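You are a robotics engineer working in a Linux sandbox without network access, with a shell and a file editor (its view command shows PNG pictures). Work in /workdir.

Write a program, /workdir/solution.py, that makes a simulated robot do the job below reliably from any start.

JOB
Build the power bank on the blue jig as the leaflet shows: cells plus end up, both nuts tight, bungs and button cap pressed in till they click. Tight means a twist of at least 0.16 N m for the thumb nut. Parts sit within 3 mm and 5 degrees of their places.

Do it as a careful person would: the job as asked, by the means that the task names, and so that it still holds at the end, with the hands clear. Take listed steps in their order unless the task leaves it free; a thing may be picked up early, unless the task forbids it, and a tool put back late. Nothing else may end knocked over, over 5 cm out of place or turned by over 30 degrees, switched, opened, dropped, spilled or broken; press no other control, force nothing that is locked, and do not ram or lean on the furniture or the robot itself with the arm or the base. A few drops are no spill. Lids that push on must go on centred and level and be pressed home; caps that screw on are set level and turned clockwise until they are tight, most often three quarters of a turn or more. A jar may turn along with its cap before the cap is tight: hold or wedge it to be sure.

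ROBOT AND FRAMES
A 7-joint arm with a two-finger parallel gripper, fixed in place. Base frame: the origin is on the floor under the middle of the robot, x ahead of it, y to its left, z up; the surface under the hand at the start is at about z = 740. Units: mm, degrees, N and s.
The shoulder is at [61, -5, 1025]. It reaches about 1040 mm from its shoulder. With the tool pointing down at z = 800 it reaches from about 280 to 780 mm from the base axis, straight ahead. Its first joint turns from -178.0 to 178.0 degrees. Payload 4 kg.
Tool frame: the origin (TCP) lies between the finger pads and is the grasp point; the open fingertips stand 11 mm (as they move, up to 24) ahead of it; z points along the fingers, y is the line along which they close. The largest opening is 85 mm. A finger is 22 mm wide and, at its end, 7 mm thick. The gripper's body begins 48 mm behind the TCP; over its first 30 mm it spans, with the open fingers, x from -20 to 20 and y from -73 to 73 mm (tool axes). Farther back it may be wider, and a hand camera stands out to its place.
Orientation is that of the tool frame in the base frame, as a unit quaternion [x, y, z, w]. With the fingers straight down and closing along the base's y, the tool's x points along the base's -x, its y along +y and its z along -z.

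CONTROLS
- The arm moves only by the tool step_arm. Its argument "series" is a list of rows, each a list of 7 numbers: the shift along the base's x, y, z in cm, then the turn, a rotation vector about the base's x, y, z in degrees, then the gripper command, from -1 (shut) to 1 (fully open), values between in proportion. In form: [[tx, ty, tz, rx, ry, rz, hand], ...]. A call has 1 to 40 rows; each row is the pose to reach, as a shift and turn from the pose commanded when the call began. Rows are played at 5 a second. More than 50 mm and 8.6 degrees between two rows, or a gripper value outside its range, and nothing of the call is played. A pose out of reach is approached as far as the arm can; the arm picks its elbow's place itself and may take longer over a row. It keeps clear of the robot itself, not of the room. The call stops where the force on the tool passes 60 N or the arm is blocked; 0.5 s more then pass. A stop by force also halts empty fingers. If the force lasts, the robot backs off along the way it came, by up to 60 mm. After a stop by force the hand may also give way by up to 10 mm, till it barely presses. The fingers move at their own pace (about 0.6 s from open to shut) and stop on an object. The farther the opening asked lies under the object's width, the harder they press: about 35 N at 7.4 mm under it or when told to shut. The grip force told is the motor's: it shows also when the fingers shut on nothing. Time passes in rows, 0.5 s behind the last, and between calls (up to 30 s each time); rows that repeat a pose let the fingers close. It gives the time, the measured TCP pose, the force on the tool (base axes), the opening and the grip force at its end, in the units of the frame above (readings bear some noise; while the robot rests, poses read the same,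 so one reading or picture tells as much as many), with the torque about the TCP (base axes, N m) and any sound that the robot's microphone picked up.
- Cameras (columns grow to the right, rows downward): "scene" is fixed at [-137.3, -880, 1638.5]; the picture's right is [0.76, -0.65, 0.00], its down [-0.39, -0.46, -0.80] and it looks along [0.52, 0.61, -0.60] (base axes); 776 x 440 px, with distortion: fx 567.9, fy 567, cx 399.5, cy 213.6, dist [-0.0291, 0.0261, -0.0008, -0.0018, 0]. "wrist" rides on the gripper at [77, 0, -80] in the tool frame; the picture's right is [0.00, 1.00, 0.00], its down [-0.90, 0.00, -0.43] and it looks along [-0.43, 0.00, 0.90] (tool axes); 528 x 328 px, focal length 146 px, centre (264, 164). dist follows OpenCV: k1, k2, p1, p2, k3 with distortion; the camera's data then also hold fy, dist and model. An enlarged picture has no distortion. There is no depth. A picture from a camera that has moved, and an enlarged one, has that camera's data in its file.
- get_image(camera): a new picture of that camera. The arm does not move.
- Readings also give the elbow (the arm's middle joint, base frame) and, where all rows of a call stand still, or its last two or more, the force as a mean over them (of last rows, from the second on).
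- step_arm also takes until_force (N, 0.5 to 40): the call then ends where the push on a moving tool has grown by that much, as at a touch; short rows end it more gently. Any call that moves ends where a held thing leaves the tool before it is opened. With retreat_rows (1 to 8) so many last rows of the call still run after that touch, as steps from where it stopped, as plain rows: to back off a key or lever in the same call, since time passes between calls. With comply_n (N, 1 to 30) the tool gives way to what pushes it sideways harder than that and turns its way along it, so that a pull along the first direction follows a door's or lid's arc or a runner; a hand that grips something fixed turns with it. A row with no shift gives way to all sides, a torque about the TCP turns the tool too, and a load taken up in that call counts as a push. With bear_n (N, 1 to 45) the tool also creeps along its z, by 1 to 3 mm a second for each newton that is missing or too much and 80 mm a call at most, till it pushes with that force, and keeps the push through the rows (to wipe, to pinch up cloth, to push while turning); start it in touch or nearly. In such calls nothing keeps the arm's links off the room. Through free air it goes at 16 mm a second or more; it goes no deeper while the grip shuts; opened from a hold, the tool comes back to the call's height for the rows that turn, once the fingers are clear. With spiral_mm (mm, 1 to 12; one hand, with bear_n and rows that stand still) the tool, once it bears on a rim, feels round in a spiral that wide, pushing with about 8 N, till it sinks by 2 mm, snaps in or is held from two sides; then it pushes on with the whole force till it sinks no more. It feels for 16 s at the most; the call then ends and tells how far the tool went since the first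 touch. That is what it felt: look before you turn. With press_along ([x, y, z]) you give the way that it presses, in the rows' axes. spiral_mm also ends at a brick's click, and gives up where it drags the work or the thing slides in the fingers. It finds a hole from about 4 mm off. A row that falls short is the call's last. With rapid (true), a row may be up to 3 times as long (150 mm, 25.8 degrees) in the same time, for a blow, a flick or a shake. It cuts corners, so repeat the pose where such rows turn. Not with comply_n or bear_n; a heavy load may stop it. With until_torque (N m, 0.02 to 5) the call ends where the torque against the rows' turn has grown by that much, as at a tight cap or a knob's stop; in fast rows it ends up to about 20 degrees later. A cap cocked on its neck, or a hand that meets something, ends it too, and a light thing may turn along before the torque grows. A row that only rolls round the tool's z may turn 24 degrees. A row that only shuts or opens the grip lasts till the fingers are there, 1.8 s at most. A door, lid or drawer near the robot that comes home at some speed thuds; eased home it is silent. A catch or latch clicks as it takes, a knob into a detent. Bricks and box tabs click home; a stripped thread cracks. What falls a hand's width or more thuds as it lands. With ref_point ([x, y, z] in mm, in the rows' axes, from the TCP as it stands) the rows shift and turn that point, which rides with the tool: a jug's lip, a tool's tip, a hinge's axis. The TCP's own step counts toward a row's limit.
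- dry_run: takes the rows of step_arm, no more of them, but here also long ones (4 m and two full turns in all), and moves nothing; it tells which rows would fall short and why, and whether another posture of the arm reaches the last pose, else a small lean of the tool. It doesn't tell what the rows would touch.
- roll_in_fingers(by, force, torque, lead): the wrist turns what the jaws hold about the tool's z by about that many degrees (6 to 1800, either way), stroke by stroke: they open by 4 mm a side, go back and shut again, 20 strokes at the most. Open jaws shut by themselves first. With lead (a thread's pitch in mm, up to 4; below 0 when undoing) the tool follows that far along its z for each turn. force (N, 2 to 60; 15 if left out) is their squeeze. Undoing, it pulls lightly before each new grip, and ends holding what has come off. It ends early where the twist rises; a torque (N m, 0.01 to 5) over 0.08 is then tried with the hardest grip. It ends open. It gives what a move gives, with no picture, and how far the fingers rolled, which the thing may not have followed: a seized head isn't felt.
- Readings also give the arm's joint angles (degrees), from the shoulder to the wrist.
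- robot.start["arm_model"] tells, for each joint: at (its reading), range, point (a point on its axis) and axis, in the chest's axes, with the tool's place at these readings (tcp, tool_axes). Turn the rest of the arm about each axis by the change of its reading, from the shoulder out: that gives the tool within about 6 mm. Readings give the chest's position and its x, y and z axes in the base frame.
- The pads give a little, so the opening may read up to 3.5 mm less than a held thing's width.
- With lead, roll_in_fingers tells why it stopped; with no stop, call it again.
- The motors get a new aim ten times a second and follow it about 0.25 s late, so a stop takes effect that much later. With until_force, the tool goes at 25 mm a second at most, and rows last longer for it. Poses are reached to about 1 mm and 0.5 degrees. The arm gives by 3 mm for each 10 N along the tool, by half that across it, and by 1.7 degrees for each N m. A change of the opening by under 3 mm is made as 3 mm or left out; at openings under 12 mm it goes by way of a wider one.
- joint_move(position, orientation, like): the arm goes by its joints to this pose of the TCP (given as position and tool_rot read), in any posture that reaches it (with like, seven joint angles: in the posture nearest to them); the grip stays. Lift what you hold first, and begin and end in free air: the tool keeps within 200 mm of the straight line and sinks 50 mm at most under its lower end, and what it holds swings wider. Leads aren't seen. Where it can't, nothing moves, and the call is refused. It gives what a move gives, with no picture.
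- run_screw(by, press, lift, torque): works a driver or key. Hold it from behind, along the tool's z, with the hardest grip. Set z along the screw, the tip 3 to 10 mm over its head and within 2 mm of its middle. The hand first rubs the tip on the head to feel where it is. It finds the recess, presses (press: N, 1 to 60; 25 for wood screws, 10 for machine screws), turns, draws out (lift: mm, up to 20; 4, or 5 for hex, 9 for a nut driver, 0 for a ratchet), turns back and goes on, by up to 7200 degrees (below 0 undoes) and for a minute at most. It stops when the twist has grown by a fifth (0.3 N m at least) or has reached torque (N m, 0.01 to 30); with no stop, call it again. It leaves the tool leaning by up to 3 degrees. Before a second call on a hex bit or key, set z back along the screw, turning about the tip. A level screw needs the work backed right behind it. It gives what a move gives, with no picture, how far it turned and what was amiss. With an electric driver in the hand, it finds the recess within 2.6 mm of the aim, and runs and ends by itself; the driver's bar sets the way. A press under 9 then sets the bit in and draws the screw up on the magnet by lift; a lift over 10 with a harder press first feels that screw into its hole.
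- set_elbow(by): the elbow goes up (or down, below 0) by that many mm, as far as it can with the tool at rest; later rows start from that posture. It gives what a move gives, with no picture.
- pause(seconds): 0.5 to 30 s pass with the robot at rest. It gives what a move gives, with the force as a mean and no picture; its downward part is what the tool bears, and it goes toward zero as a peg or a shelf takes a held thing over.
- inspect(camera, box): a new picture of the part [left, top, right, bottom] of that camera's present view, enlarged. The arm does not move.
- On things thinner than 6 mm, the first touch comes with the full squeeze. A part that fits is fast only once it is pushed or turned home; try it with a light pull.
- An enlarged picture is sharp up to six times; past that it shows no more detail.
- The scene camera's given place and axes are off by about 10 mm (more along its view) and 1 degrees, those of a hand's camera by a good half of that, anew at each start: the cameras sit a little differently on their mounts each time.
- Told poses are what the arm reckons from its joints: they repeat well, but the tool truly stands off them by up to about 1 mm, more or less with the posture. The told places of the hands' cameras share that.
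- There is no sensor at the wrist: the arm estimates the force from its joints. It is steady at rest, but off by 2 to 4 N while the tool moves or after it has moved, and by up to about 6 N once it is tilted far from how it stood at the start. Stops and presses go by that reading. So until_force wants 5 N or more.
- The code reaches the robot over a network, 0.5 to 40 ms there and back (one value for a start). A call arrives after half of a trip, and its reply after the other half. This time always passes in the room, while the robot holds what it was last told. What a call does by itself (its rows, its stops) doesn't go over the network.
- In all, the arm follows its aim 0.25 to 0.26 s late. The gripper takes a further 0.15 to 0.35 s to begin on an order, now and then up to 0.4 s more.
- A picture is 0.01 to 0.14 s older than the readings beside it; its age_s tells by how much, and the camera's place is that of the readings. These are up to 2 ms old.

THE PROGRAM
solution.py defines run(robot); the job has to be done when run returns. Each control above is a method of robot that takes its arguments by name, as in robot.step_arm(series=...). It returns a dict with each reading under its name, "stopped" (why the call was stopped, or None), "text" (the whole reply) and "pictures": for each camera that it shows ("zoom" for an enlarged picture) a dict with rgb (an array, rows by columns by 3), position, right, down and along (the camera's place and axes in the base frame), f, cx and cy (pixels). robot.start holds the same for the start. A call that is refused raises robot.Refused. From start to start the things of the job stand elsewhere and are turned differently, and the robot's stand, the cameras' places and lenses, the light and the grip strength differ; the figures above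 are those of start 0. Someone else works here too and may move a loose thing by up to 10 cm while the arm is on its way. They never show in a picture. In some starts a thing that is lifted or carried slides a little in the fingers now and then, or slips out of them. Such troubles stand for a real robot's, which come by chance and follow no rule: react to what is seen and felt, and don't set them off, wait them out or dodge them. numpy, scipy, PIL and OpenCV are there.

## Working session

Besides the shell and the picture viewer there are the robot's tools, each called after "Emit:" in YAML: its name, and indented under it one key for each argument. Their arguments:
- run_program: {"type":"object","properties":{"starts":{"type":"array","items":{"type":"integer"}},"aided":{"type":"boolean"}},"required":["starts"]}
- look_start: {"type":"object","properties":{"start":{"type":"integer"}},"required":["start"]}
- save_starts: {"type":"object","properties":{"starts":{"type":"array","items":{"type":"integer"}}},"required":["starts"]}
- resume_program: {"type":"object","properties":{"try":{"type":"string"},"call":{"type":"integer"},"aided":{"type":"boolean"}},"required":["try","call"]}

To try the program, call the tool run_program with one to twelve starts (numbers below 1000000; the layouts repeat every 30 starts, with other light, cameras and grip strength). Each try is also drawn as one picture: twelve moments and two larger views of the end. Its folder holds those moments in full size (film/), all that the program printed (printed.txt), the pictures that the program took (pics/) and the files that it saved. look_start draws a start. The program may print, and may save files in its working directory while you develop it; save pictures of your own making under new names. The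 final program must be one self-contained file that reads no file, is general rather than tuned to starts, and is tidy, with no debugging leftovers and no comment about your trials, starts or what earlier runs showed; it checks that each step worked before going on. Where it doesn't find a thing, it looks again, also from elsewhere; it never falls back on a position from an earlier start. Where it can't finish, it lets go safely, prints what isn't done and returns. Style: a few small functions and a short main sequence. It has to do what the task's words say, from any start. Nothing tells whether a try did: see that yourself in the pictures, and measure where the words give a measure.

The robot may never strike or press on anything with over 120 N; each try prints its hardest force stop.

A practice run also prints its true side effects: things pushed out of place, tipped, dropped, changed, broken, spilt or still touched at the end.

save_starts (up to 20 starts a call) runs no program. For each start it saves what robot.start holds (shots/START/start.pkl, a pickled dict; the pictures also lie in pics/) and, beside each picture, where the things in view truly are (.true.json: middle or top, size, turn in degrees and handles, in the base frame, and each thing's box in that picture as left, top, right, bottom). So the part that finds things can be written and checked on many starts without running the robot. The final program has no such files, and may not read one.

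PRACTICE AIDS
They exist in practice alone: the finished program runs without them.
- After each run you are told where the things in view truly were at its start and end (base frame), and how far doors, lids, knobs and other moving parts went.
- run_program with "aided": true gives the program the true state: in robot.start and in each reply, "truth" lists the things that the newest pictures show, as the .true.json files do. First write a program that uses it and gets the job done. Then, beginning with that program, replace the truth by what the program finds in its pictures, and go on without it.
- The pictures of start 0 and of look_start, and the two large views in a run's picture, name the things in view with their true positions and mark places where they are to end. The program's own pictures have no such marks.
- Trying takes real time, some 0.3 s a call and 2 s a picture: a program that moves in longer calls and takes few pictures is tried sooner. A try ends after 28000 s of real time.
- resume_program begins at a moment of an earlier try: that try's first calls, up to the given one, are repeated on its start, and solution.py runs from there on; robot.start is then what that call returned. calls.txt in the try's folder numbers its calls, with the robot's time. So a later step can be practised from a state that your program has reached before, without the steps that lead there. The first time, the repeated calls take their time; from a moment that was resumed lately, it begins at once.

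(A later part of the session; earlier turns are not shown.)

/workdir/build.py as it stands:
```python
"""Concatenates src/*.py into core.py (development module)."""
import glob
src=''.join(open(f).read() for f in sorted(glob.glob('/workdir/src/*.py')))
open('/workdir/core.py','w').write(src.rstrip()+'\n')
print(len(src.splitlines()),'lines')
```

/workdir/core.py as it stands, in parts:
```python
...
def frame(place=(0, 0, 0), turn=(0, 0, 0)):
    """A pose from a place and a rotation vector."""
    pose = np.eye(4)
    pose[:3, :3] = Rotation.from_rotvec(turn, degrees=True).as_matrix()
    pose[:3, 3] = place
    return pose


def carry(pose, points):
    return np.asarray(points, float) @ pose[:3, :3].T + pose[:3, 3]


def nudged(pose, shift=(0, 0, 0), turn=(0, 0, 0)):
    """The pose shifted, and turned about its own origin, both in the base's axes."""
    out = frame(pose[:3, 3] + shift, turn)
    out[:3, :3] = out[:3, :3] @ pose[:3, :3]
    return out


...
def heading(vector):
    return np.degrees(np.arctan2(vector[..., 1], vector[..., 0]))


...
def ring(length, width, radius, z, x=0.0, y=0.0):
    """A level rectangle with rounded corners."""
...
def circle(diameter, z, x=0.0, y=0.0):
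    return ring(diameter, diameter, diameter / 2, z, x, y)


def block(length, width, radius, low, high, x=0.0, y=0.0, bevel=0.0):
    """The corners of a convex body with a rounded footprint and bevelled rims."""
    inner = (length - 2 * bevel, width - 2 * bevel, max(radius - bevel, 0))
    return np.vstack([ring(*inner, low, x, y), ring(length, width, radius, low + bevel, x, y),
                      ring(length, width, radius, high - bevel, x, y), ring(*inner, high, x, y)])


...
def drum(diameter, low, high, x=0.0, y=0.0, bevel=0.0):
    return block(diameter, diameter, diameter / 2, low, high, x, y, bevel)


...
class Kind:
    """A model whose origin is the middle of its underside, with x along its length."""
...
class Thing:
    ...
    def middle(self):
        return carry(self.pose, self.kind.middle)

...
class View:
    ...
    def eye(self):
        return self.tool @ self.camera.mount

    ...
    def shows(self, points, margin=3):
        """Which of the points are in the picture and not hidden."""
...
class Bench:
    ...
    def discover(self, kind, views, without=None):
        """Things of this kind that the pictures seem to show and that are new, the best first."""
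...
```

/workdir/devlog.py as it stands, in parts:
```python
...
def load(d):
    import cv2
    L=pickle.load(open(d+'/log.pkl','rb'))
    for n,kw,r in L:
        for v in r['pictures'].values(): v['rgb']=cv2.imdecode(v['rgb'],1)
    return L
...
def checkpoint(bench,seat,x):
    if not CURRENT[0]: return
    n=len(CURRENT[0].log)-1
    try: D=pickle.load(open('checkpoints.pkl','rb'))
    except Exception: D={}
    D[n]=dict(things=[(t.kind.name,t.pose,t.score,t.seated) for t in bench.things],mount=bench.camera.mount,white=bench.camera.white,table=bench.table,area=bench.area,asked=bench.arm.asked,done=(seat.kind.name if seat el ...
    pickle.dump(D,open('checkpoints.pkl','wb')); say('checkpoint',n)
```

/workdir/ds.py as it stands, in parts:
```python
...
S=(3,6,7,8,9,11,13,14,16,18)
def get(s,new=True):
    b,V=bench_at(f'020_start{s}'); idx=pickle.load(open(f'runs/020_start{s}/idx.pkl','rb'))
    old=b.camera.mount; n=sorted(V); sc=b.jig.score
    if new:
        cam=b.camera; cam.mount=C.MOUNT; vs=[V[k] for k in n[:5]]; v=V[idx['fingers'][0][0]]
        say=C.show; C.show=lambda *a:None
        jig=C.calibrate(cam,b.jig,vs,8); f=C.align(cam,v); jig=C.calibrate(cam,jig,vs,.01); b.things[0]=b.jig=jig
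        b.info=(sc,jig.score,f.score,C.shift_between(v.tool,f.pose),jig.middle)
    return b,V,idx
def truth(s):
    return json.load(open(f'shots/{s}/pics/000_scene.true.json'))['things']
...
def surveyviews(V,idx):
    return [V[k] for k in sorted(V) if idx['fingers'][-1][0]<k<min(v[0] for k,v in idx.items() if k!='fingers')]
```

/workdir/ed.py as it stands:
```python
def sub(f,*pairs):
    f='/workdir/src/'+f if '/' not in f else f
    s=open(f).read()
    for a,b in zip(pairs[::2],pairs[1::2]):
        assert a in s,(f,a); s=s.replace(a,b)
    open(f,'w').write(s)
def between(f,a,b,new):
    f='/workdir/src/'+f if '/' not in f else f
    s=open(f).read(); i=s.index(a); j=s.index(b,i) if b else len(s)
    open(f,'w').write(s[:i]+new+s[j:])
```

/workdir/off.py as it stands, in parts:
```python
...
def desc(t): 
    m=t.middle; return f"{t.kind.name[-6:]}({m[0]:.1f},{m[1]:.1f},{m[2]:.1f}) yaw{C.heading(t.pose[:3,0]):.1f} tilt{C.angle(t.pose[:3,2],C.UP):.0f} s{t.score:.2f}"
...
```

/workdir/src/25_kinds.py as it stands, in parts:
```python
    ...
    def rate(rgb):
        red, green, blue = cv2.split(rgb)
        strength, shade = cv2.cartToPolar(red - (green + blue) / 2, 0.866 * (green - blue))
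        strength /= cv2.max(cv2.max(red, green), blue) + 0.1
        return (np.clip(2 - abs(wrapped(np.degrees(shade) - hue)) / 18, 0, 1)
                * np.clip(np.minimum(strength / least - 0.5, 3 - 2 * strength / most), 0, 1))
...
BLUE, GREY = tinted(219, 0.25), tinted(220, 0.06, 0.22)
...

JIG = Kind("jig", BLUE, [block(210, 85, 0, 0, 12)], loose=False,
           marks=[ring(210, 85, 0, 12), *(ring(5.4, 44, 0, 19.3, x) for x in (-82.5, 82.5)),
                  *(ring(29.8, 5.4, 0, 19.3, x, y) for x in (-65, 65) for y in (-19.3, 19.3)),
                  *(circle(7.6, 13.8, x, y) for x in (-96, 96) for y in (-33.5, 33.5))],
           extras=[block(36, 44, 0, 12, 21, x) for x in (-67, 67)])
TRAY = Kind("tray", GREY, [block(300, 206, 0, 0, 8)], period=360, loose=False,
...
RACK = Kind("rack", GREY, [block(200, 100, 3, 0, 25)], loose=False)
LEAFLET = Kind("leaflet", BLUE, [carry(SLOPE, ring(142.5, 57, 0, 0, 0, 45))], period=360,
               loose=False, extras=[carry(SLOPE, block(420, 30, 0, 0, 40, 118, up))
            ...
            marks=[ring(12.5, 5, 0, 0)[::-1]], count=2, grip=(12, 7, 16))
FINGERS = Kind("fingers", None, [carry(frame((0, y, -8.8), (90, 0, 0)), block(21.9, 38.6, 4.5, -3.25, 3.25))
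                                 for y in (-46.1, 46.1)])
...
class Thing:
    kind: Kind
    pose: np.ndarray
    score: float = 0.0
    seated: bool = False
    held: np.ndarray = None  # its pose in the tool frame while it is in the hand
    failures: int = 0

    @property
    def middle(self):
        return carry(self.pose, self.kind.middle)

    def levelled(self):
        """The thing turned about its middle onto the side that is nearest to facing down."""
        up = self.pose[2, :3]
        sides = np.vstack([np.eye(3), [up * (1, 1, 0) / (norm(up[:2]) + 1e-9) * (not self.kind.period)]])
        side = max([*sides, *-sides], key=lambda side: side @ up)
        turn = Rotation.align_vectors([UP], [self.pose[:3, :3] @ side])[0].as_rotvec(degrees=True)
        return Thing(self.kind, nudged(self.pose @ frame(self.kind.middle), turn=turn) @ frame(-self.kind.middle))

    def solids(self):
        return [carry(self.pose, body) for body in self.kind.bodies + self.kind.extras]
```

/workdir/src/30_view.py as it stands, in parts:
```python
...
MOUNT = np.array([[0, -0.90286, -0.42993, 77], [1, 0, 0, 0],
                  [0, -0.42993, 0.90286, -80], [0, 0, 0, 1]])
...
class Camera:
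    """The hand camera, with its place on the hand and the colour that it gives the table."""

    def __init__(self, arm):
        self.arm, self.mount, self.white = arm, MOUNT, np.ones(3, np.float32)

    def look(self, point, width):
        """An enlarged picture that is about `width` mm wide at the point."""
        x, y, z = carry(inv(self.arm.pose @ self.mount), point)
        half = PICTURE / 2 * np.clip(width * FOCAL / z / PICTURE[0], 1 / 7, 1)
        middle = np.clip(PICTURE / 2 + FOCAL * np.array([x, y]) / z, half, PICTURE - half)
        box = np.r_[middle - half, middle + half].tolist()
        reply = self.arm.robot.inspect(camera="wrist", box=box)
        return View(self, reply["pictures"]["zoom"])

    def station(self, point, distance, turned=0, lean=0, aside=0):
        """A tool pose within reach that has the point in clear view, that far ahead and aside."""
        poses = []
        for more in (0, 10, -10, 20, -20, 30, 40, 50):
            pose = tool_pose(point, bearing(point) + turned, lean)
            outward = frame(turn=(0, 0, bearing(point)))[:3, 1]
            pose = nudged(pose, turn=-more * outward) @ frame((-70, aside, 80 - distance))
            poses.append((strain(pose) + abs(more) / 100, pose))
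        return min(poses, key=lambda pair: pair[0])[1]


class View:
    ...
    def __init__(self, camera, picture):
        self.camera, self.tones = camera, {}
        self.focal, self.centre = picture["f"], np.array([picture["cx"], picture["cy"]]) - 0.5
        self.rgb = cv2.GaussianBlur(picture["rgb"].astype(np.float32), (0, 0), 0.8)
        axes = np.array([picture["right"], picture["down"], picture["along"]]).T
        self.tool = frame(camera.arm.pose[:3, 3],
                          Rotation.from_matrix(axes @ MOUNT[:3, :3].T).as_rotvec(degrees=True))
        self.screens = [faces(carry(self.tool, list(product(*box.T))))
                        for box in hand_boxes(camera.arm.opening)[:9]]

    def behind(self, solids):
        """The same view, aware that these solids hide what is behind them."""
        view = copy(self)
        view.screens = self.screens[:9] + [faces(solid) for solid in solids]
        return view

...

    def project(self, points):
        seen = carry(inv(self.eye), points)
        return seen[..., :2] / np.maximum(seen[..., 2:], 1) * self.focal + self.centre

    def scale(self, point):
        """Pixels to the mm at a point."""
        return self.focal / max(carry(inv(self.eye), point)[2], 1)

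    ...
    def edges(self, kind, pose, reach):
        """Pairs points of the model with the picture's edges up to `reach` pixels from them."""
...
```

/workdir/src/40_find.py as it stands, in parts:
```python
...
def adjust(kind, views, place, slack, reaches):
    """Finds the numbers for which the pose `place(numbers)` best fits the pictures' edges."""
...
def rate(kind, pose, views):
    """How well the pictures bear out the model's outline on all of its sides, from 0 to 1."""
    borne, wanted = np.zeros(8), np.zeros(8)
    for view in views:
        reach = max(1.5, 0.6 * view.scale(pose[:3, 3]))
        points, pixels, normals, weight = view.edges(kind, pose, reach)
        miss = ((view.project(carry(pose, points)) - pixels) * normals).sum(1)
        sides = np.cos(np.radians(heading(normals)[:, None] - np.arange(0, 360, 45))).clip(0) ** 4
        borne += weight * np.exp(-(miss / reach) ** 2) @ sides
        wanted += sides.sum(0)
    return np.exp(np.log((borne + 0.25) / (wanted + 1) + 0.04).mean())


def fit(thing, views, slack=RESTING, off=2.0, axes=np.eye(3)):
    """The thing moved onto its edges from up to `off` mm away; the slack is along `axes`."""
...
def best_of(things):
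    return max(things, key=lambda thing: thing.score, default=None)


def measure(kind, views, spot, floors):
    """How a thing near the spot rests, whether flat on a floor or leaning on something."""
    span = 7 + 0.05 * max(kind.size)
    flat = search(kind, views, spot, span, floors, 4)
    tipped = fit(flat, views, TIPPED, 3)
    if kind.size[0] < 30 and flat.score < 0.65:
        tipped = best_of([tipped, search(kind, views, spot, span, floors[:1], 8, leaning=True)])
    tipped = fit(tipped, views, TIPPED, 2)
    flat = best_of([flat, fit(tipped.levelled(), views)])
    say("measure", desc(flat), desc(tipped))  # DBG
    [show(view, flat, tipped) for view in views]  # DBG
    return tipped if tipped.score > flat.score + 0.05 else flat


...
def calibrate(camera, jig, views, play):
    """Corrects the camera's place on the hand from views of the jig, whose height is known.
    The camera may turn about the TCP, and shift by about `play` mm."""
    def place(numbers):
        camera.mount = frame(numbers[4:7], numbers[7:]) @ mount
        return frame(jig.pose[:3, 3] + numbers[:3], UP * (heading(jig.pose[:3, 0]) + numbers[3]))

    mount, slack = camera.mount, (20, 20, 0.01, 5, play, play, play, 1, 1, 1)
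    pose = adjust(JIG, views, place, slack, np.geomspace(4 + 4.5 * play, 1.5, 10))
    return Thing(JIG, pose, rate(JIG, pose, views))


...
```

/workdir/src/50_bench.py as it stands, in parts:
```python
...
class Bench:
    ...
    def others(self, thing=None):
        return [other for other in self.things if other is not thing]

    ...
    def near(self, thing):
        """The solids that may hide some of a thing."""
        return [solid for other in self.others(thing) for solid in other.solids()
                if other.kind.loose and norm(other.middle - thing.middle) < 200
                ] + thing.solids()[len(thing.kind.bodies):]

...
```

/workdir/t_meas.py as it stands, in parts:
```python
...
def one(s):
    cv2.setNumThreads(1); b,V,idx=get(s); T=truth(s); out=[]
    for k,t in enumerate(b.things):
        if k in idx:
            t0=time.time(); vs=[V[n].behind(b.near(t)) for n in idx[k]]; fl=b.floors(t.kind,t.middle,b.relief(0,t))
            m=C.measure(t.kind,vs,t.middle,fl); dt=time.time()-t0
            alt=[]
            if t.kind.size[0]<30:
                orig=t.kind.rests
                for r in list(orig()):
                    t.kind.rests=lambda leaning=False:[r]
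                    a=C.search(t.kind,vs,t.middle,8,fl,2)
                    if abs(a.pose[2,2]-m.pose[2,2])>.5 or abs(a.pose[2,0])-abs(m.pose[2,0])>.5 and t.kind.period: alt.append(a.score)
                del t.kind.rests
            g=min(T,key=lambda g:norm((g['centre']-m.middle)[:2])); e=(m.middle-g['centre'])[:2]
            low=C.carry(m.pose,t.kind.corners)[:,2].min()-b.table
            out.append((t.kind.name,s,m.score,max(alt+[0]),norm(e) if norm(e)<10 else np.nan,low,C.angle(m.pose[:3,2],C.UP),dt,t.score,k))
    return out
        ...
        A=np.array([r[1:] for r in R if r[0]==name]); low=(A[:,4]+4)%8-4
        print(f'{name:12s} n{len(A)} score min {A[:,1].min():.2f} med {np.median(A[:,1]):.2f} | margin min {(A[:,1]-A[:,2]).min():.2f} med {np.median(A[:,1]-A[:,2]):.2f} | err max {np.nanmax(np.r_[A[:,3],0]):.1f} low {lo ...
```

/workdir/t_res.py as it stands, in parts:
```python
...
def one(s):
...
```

View /tmp/m.png

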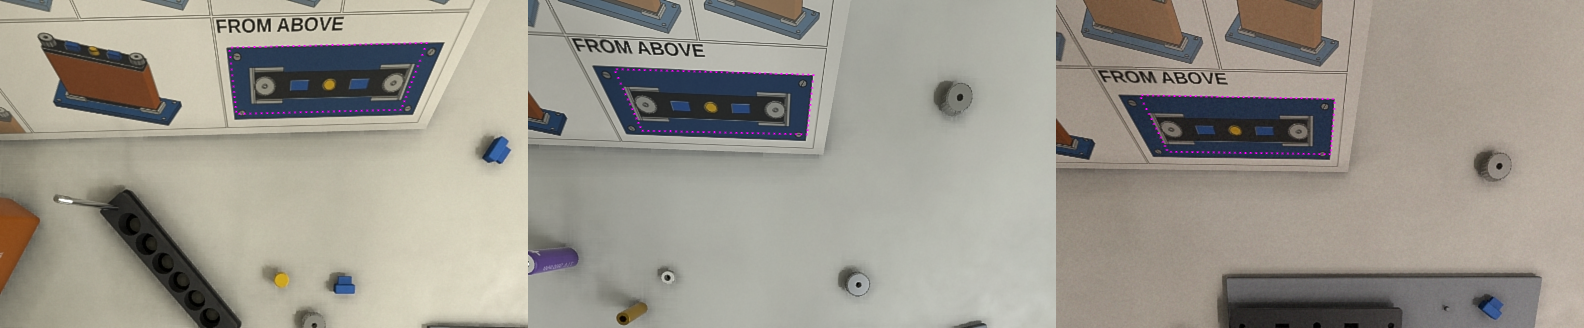

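```bash
cd /workdir; cat > t2.py <<'E'
from ds import *
from scipy.optimize import minimize
C.say=lambda *a:None; C.show=lambda *a:None
data=[]
for s in (18,7,3,9,11,16):
    b,V,idx=get(s); vs=surveyviews(V,idx); b.things=b.things[:1]; t=b.discover(C.LEAFLET,vs)[0]
    data.append((t,[v for v in vs if v.shows(t.middle[None],-30)[0]],b.table))
def kind(L,W,slope,up): return C.Kind('leaflet',C.BLUE,[C.carry(C.frame(turn=(slope,0,0)),C.ring(L,W,0,0,0,up))],period=360,loose=False)
def go(p,verbose=False):
    K=kind(*p); sc=[]
    for t,vs,z in data:
        f=C.Thing(K,C.frame((*t.pose[:2,3],z),(0,0,C.heading(t.pose[:3,0]))))
        f=C.Thing(K,C.nudged(f.pose,(t.middle-f.middle)*(1,1,0)))
        for off in (10,3,1): f=C.fit(f,vs,(20,20,.01,.01,.01,20),off)
        sc.append(f.score)
        if verbose: print(desc(f),f.pose[:3,3])
    return np.mean(sc)
for L,W,sl,up in [(150,60,120,45),(155,63,120,45),(150,61,120,55),(150,61,110,50),(150,61,130,50)]: print(L,W,sl,up,go((L,W,sl,up)))
x0=np.array([151,61,120,48.]); r=minimize(lambda p:-go(p),x0,method='Nelder-Mead',options=dict(maxfev=130,initial_simplex=x0+np.r_[np.zeros((1,4)),np.diag([3,2,6,8])])); print(r.x,r.fun); go(r.x,True)
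E
time python t2.py
```

```text
150 60 120 45 0.6801693298760053
155 63 120 45 0.3802283829203456
150 61 120 55 0.395609836905366
150 61 110 50 0.26247037463351275
150 61 130 50 0.3137676665489938
[154.35  60.29 119.4   52.18] -0.6596076395476246
eaflet(843.9,-140.8,785.0) yaw91.4 tilt0 s0.69 [ 818.3  -141.41  739.52]
eaflet(827.1,-66.9,784.4) yaw88.9 tilt0 s0.53 [801.46 -66.37 738.92]
eaflet(811.7,-62.6,785.8) yaw89.4 tilt0 s0.71 [786.09 -62.36 740.32]
eaflet(839.4,-84.9,785.1) yaw91.7 tilt0 s0.66 [813.77 -85.63 739.62]
eaflet(806.2,71.5,784.9) yaw93.6 tilt0 s0.66 [780.61  69.91 739.41]
eaflet(801.5,-67.6,785.1) yaw84.8 tilt0 s0.71 [776.   -65.28 739.62]
real	0m52.302s
user	0m51.887s
sys	0m0.286s
```

```bash
cd /workdir; python - <<'E'
import sys; sys.path.insert(0,'/workdir')
from ed import *
sub('25_kinds.py','ring(142.5, 57, 0, 0, 0, 45)','ring(150, 60.3, 0, 0, 0, 45)')
sub('30_view.py','''    """The hand camera, with its place on the hand and the colour that it gives the table."""''','''    """The hand camera: its place on the hand, how much more it magnifies than it tells, and the
    colour that it gives the table."""''',
'self.arm, self.mount, self.white = arm, MOUNT, np.ones(3, np.float32)','self.arm, self.mount, self.gain, self.white = arm, MOUNT, 1.0, np.ones(3, np.float32)',
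'self.focal, self.centre = picture["f"]','self.told, self.centre = picture["f"]',
'''    def project(self, points):''','''    @property
    def focal(self):
        return self.told * self.camera.gain

    def project(self, points):''')
sub('40_find.py','''        camera.mount = frame(numbers[4:7], numbers[7:]) @ mount
''','''        camera.mount, camera.gain = frame(numbers[4:7], numbers[7:10]) @ mount, 1 + numbers[10] / 100
''','play, play, play, 1, 1, 1)','play, play, play, 1, 1, 1, 0.3)')
sub('50_bench.py','''        return [solid for other in self.others(thing) for solid in other.solids()
                if other.kind.loose and norm(other.middle - thing.middle) < 200
                ] + thing.solids()[len(thing.kind.bodies):]''','''        bottom = carry(thing.pose, thing.kind.corners)[:, 2].min()
        return [solid for other in self.others(thing) for solid in other.solids()
                if solid[:, 2].max() > bottom + 4 and norm(solid.mean(0) - thing.middle) < 300
                ] + thing.solids()[len(thing.kind.bodies):]''')
sub('devlog.py','mount=bench.camera.mount,','mount=bench.camera.mount,gain=bench.camera.gain,')
sub('resume.py',"    return b\n","    b.camera.gain=S.get('gain',1)\n    return b\n")
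sub('off.py',"    return b,V\n","    cam.gain=S.get('gain',1)\n    return b,V\n")
E
sed -i "s#f='/workdir/src/'+f if '/' not in f else f#f='/workdir/src/'+f if f[0].isdigit() else f#" ed.py; python - <<'E'
import sys; sys.path.insert(0,'/workdir')
from ed import *
s=open('/workdir/devlog.py').read()
if 'gain' not in s:
    sub('devlog.py','mount=bench.camera.mount,','mount=bench.camera.mount,gain=bench.camera.gain,')
    sub('resume.py',"    return b\n","    b.camera.gain=S.get('gain',1)\n    return b\n")
    sub('off.py',"    return b,V\n","    cam.gain=S.get('gain',1)\n    return b,V\n")
E
python build.py
cat > t_cal2.py <<'E'
# calibration with every view of the run that shows the jig
from ds import *
import t_res
C.say=lambda *a:None; C.show=lambda *a:None
def get2(s):
    b,V,idx=get(s); n=sorted(V)
    if sys.argv[1]=='all':
        ex=[V[k].behind(b.near(b.jig)) for k in n[5:] if V[k].shows(C.carry(b.jig.pose,C.JIG.corners),10).mean()>.45]
        b.jig=C.calibrate(b.camera,b.jig,[V[k] for k in n[:5]]+ex,.01)
    print(s,'gain',round(b.camera.gain,4),end=' ')
    return b,V,idx
t_res.get=get2
for s in S: print(t_res.one(s).split('|')[0])
E
python t_cal2.py five; python t_cal2.py all
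```

```text
1275 lines
3 gain 1.0021 3 n24 [ 0.15 -0.81] [ 1.16 -0.95] [ 2.13 -0.72] rms 1.22 -> 0.48 rot [0.23 0.24 0.14] f 0.36% 
6 gain 1.0019 6 n24 [-1.5  -0.07] [-0.6  -0.07] [-0.4  -0.16] rms 0.64 -> 0.40 rot [-0.1  -0.19 -0.1 ] f 0.38% 
7 gain 1.0048 7 n24 [-0.5  -0.69] [0.64 0.63] [-0.26  1.44] rms 0.89 -> 0.51 rot [-0.34 -0.15  0.29] f 0.33% 
8 gain 1.0007 8 n20 [-1.11 -0.53] [0.11 0.4 ] [-0.19  0.98] rms 0.84 -> 0.45 rot [-0.32 -0.21  0.18] f 0.51% 
9 gain 0.9991 9 n24 [-0.44 -0.44] [0.5  0.25] [0.86 0.54] rms 0.67 -> 0.46 rot [-0.24  0.01  0.16] f 0.52% 
11 gain 1.0017 11 n24 [-0.88 -0.33] [0.05 0.1 ] [0.41 0.27] rms 0.58 -> 0.39 rot [-0.2  -0.07  0.07] f 0.50% 
13 gain 1.0014 13 n24 [-0.15 -0.36] [0.3  0.02] [0.56 0.29] rms 0.56 -> 0.47 rot [-0.11  0.02  0.12] f 0.28% 
14 gain 0.9997 14 n24 [-1.  -0.5] [-0.06 -0.39] [ 0.75 -0.28] rms 0.71 -> 0.46 rot [-0.01 -0.03  0.03] f 0.49% 
16 gain 0.9993 16 n23 [-0.07 -0.04] [0.69 0.51] [1.1  0.89] rms 0.61 -> 0.44 rot [-0.47  0.07  0.18] f 0.68% 
18 gain 0.9997 18 n21 [-1.03 -0.42] [-0.67  0.13] [-0.57  0.74] rms 0.69 -> 0.40 rot [-0.17 -0.22  0.07] f 0.22% 
3 gain 1.0024 3 n24 [ 0.23 -0.67] [ 1.14 -1.02] [ 2.27 -0.97] rms 1.28 -> 0.48 rot [0.26 0.27 0.09] f 0.35% Traceback (most recent call last):
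  File "<stdin>", line 22, in <module>
  File "/workdir/ed.py", line 3, in sub
    s=open(f).read()
      ~~~~^^^
FileNotFoundError: [Errno 2] No such file or directory: '/workdir/src/devlog.py'
Traceback (most recent call last):
  File "/workdir/t_cal2.py", line 13, in <module>
    for s in S: print(t_res.one(s).split('|')[0])
                      ~~~~~~~~~^^^
  File "/workdir/t_res.py", line 5, in one
    cv2.setNumThreads(1); b,V,idx=get(s); T=truth(s); rows=[]
                                  ~~~^^^
  File "/workdir/t_cal2.py", line 8, in get2
    ex=[V[k].behind(b.near(b.jig)) for k in n[5:] if V[k].shows(C.carry(b.jig.pose,C.JIG.corners),10).mean()>.45]
        ~~~~~~~~~~~^^^^^^^^^^^^^^^
  File "/workdir/core.py", line 462, in behind
    view.screens = self.screens[:9] + [faces(solid) for solid in solids]
                                       ~~~~~^^^^^^^
  File "/workdir/core.py", line 95, in faces
    return np.unique(ConvexHull(solid).equations.round(5), axis=0)
                     ~~~~~~~~~~^^^^^^^
  File "scipy/spatial/_qhull.pyx", line 2492, in scipy.spatial._qhull.ConvexHull.__init__
  File "scipy/spatial/_qhull.pyx", line 356, in scipy.spatial._qhull._Qhull.__init__
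scipy.spatial._qhull.QhullError: QH6154 Qhull precision error: Initial simplex is flat (facet 1 is coplanar with the interior point)

While executing:  | qhull i Qt
Options selected for Qhull 2020.2.r 2020/08/31:
  run-id 193535366  incidence  Qtriangulate  _pre-merge  _zero-centrum
  _max-width 1.5e+02  Error-roundoff 1.2e-12  _one-merge 8.1e-12
  _near-inside 4.1e-11  Visible-distance 2.3e-12  U-max-coplanar 2.3e-12
  Width-outside 4.6e-12  _wide-facet 1.4e-11  _maxoutside 9.3e-12

The input to qhull appears to be less than 3 dimensional, or a
computation has overflowed.

Qhull could not construct a clearly convex simplex from points:
- p0(v4): 8.3e+02 1.1e+02 7.9e+02
- p14(v3): 8e+02   -41 7.4e+02
- p7(v2): 8.4e+02   -41 7.9e+02
- p21(v1): 8e+02 1.1e+02 7.4e+02

The center point is coplanar with a facet, or a vertex is coplanar
with a neighboring facet.  The maximum round off error for
computing distances is 1.2e-12.  The center point, facets and distances
to the center point are as follows:

center point      818    33.88    764.1

facet p14 p7 p21 distance= 1.1e-13
facet p0 p7 p21 distance=    0
facet p0 p14 p21 distance=    0
facet p0 p14 p7 distance= 5.7e-14

These points either have a maximum or minimum x-coordinate, or
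they maximize the determinant for k coordinates.  Trial points
are first selected from points that maximize a coordinate.

The min and max coordinates for each dimension are:
  0:       801     835.1  difference= 34.07
  1:    -41.47     109.2  difference= 150.7
  2:       738     790.3  difference= 52.28

If the input should be full dimensional, you have several options that
may determine an initial simplex:
  - use 'QJ'  to joggle the input and make it full dimensional
  - use 'QbB' to scale the points to the unit cube
  - use 'QR0' to randomly rotate the input for different maximum points
  - use 'Qs'  to search all points for the initial simplex
  - use 'En'  to specify a maximum roundoff error less than 1.2e-12.
  - trace execution with 'T3' to see the determinant for each point.

If the input is lower dimensional:
  - use 'QJ' to joggle the input and make it full dimensional
  - use 'Qbk:0Bk:0' to delete coordinate k from the input.  You should
    pick the coordinate with the least range.  The hull will have the
    correct topology.
  - determine the flat containing the points, rotate the points
    into a coordinate plane, and delete the other coordinates.
  - add one or more points to make the input full dimensional.
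```

```bash
cd /workdir; python - <<'E'
import sys; sys.path.insert(0,'/workdir')
from ed import *
sub('25_kinds.py','ring(150, 60.3, 0, 0, 0, 45)','block(150, 60.3, 0, 0, 0.2, 0, 45)','(0, y, -8.8)','(0, y, -7.9)')
E
python build.py
cat > t2.py <<'E'
from ds import *
from scipy.optimize import minimize
C.say=lambda *a:None; C.show=lambda *a:None
data=[]
for s in S:
    b,V,idx=get(s); n=sorted(V); data.append((b,[V[k] for k in n[1:5]])); print(s,round(b.camera.gain,4),end='; ')
    b.camera.gain=1
print()
def kind(L,W,h,bev,lx,ly,lz,sx,sy,sd,sz):
    return C.Kind("jig",C.BLUE,[C.block(L,W,0,0,12,bevel=0)],loose=False,marks=[C.ring(L-bev,W-bev,0,h),*(C.ring(5.4,2*ly+5.4,0,lz,x) for x in (-lx,lx)),*(C.ring(29.8,5.4,0,lz,x,y) for x in (17.5-lx,lx-17.5) for y in (-ly,ly)),*(C.circle(sd,sz,x,y) for x in (-sx,sx) for y in (-sy,sy))])
def go(p):
    K=kind(*p); return np.mean([C.rate(K,C.nudged(b.jig.pose,(0,0,0)),vs) for b,vs in data])
x0=np.array([210,85,12,0,82.5,19.3,19.3,96,33.5,7.6,13.8]); print(go(x0))
for rnd in range(2):
  for i in range(len(x0)):
    c=[go(x0+d*np.eye(len(x0))[i]) for d in (-.4,0,.4)]; den=c[0]-2*c[1]+c[2]
    x0[i]+=np.clip(.2*(c[0]-c[2])/den,-.6,.6) if den<0 else .4*np.sign(c[2]-c[0])
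  print(x0,go(x0))
E
time python t2.py
```

```text
1275 lines
3 0.9979; 6 0.9975; 7 1.0; 8 0.9964; 9 0.995; 11 0.9975; 13 0.9967; 14 0.9954; 16 0.9953; 18 0.9956; 
0.652558322253639
[209.4   84.53  11.85  -0.05  82.1   19.09  19.59  95.89  33.38   7.67  13.74] 0.6919379333266134
[209.18  84.54  11.9   -0.08  82.1   19.08  19.64  95.87  33.38   7.67  13.76] 0.6933920459208275
real	0m17.188s
user	0m16.951s
sys	0m0.235s
```

```bash
cd /workdir; python - <<'E'
import sys; sys.path.insert(0,'/workdir')
from ed import *
sub('30_view.py','''    """The hand camera: its place on the hand, how much more it magnifies than it tells, and the
    colour that it gives the table."""''','''    """The hand camera, with its place on the hand and the colour that it gives the table."""''',
'self.arm, self.mount, self.gain, self.white = arm, MOUNT, 1.0, np.ones(3, np.float32)','self.arm, self.mount, self.white = arm, MOUNT, np.ones(3, np.float32)',
'self.told, self.centre = picture["f"]','self.focal, self.centre = picture["f"]',
'''    @property
    def focal(self):
        return self.told * self.camera.gain

''','')
sub('40_find.py','''        camera.mount, camera.gain = frame(numbers[4:7], numbers[7:10]) @ mount, 1 + numbers[10] / 100
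''','''        camera.mount = frame(numbers[4:7], numbers[7:]) @ mount
''','play, play, play, 1, 1, 1, 0.3)','play, play, play, 1, 1, 1)')
sub('devlog.py','gain=bench.camera.gain,','')
sub('resume.py',"    b.camera.gain=S.get('gain',1)\n","")
sub('off.py',"    cam.gain=S.get('gain',1)\n","")
between('25_kinds.py','JIG = Kind(','           extras=[block(36','''JIG = Kind("jig", BLUE, [block(209.2, 84.5, 0, 0, 12)], loose=False,
           marks=[ring(209.2, 84.5, 0, 12), *(ring(5.4, 43.6, 0, 19.7, x) for x in (-82.1, 82.1)),
                  *(ring(29.8, 5.4, 0, 19.7, x, y) for x in (-64.6, 64.6) for y in (-19.1, 19.1)),
                  *(circle(7.6, 13.8, x, y) for x in (-95.9, 95.9) for y in (-33.4, 33.4))],
''')
sub('40_find.py','''    """How well the pictures bear out the model's outline on all of its sides, from 0 to 1."""
    borne, wanted = np.zeros(8), np.zeros(8)
    for view in views:
        reach = max(1.5, 0.6 * view.scale(pose[:3, 3]))
        points, pixels, normals, weight = view.edges(kind, pose, reach)
        miss = ((view.project(carry(pose, points)) - pixels) * normals).sum(1)
''','''    """How well the pictures bear out the model's outline on all of its sides, from 0 to 1.
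    Each picture may be a little off, as the arm's poses are."""
    borne, wanted = np.zeros(8), np.zeros(8)
    for view in views:
        reach = max(1.5, 0.6 * view.scale(pose[:3, 3]))
        own = adjust(kind, [view], lambda numbers: nudged(pose, view.eye[:3, :2] @ numbers),
                     (0.2, 0.2), (2 * reach, reach)[:2 * len(views) - 2])
        points, pixels, normals, weight = view.edges(kind, own, reach)
        miss = ((view.project(carry(own, points)) - pixels) * normals).sum(1)
''')
sub('40_find.py','''    flat = best_of([flat, fit(tipped.levelled(), views)])
''','''    flat = best_of([flat, fit(tipped.levelled(), views)])
''')
E
python build.py; python t_res.py | cut -c1-110; sed -i 's/if k in idx:/if k in idx and (t.kind.size[0]<30 or len(sys.argv)>1) and t.score>.39:/; s/round(a\[1\],2)/float(round(a[1],2))/' t_meas.py; time python t_meas.py
```

```text
1273 lines
3 n24 [ 0.35 -1.39] [ 1.22 -0.79] [0.9  0.02] rms 1.01 -> 0.52 rot [0.37 0.08 0.28] f -0.14% | eaflet0.38 ['ea
6 n24 [-0.7  -0.36] [-0.57 -0.08] [-1.59  0.11] rms 0.68 -> 0.40 rot [ 0.2  -0.24 -0.05] f -0.38% | eaflet0.36
7 n24 [-0.21 -1.19] [0.7  0.68] [-1.06  1.92] rms 1.18 -> 0.51 rot [-0.19 -0.24  0.41] f -0.08% | eaflet0.35 [
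8 n21 [-0.38 -0.59] [-0.06  0.33] [-1.07  0.97] rms 0.82 -> 0.46 rot [-0.05 -0.21  0.16] f -0.15% |  ['eaflet(
9 n24 [ 0.5  -0.56] [0.44 0.31] [-0.17  0.68] rms 0.63 -> 0.47 rot [ 0.01 -0.01  0.2 ] f -0.20% | eaflet0.37 [
11 n24 [-0.21 -0.45] [0.07 0.11] [-0.38  0.35] rms 0.48 -> 0.40 rot [ 0.01 -0.09  0.09] f -0.06% |  ['eaflet(8
13 n24 [ 0.58 -0.44] [0.36 0.06] [-0.27  0.4 ] rms 0.61 -> 0.48 rot [ 0.09 -0.01  0.14] f -0.31% | eaflet0.39 
14 n24 [-0.22 -0.71] [-0.02 -0.37] [-0.32 -0.05] rms 0.53 -> 0.47 rot [ 0.22 -0.08  0.08] f -0.18% | eaflet0.3
16 n23 [ 1.03 -0.05] [0.7  0.59] [0.01 0.99] rms 0.62 -> 0.44 rot [-0.18  0.06  0.2 ] f -0.15% | eaflet0.39 ['
18 n21 [ 0.18 -0.12] [-0.68  0.18] [-1.3   0.48] rms 0.73 -> 0.43 rot [ 0.12 -0.16  0.  ] f -0.53% | pillar0.2
cell         n29 score min 0.35 med 0.57 | margin min 0.01 med 0.05 | err max 2.0 low -0.5+-0.3 max 1.1 t3.7s | tilted [(3, 9, 180, 0.56), (3, 14, 180, 0.49), (8, 9, 180, 0.55)]
pillar       n19 score min 0.39 med 0.71 | margin min 0.28 med 0.57 | err max 1.8 low 0.4+-0.4 max 1.2 t2.0s | tilted []
bung         n18 score min 0.42 med 0.70 | margin min 0.12 med 0.37 | err max 0.0 low 0.1+-0.4 max 1.1 t4.7s | tilted []
button cap   n10 score min 0.44 med 0.58 | margin min 0.15 med 0.27 | err max 0.0 low 0.0+-0.3 max 0.4 t2.0s | tilted []
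thumb nut    n19 score min 0.48 med 0.66 | margin min 0.15 med 0.32 | err max 2.0 low 0.0+-0.3 max 0.7 t1.9s | tilted []
spacer       n20 score min 0.33 med 0.59 | margin min 0.11 med 0.35 | err max 1.3 low 0.2+-0.3 max 1.1 t1.7s | tilted [(7, 23, 90, 0.46)]
real	2m25.984s
user	4m48.068s
sys	0m0.868s
```

```bash
cd /workdir; cat > t2.py <<'E'
from ds import *
C.say=lambda *a:None; C.show=lambda *a:None
data=[]
for s in S[:6]:
    b,V,idx=get(s)
    for k,t in enumerate(b.things):
        if k in idx and t.kind is C.CELL:
            vs=[V[n].behind(b.near(t)) for n in idx[k]]; z=b.table+8*(t.pose[2,3]>744)
            t=C.Thing(C.CELL,C.frame((*t.pose[:2,3],z)))
            for off in (3,1): t=C.fit(t,vs,(5,5,.01,.01,.01,.01),off)
            data.append((t,vs))
def kind(d,h,bev,rd,rz,bd,bz): return C.Kind('cell',C.CELL.colour,[C.drum(d,0,h,bevel=bev)],period=0,marks=[C.circle(rd,rz),C.circle(bd,bz)])
def go(p):
    K=kind(*p); return np.mean([C.rate(K,t.pose,vs) for t,vs in data])
x0=np.array([18.3,64.3,.6,15.4,64.3,8,65]); print(np.mean([t.score for t,_ in data]),go(x0))
for rnd in range(3):
  for i in range(len(x0)):
    c=[go(x0+d*np.eye(len(x0))[i]) for d in (-.4,0,.4)]; den=c[0]-2*c[1]+c[2]
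    x0[i]+=np.clip(.2*(c[0]-c[2])/den,-.6,.6) if den<0 else .4*np.sign(c[2]-c[0])
    x0[2]=max(x0[2],.41)
  print(x0,go(x0))
L=load('runs/019_start5'); print({k:v for k,v in L[361][2].items() if k not in('text','pictures')})
E
time python t2.py
```

```text
0.5127794708826772 0.5194174628695472
[18.08 64.31  0.61 15.38 64.53  7.78 64.99] 0.5317218479695152
[18.11 64.39  0.69 15.39 64.66  7.81 65.01] 0.530928878183345
[18.12 64.65  0.85 15.4  64.69  7.86 65.04] 0.5338749755766009
{'stopped': 'the twist at the wrist rose to the torque asked for', 'time_s': 912.4, 'position': [546.2, -63.2, 888.9], 'tool_rot': [-0.375, 0.927, -0.001, -0.002], 'wrist_force': [-0.6, 0.4, 0.1], 'mean force': [-0.67, 0.41, 0.15], 'wrist_torque': [-0.3, 0.13, -0.11], 'opening': 34.3, 'grip_force': 0.1, 'joint angles': [14.7, 36.4, 35.6, 92.1, -23.5, 59.3, -108.1], 'elbow': [305.9, 57.9, 1361.0], 'chest position': [0.1, -0.1, 1024.8], 'chest axes': [[1.0, 0.0, 0.0], [0.0, 1.0, 0.0], [0.0, 0.0, 1.0]], 'fingers rolled': 321.0, 'strokes': 4}
real	0m36.289s
user	0m35.172s
sys	0m0.516s
```

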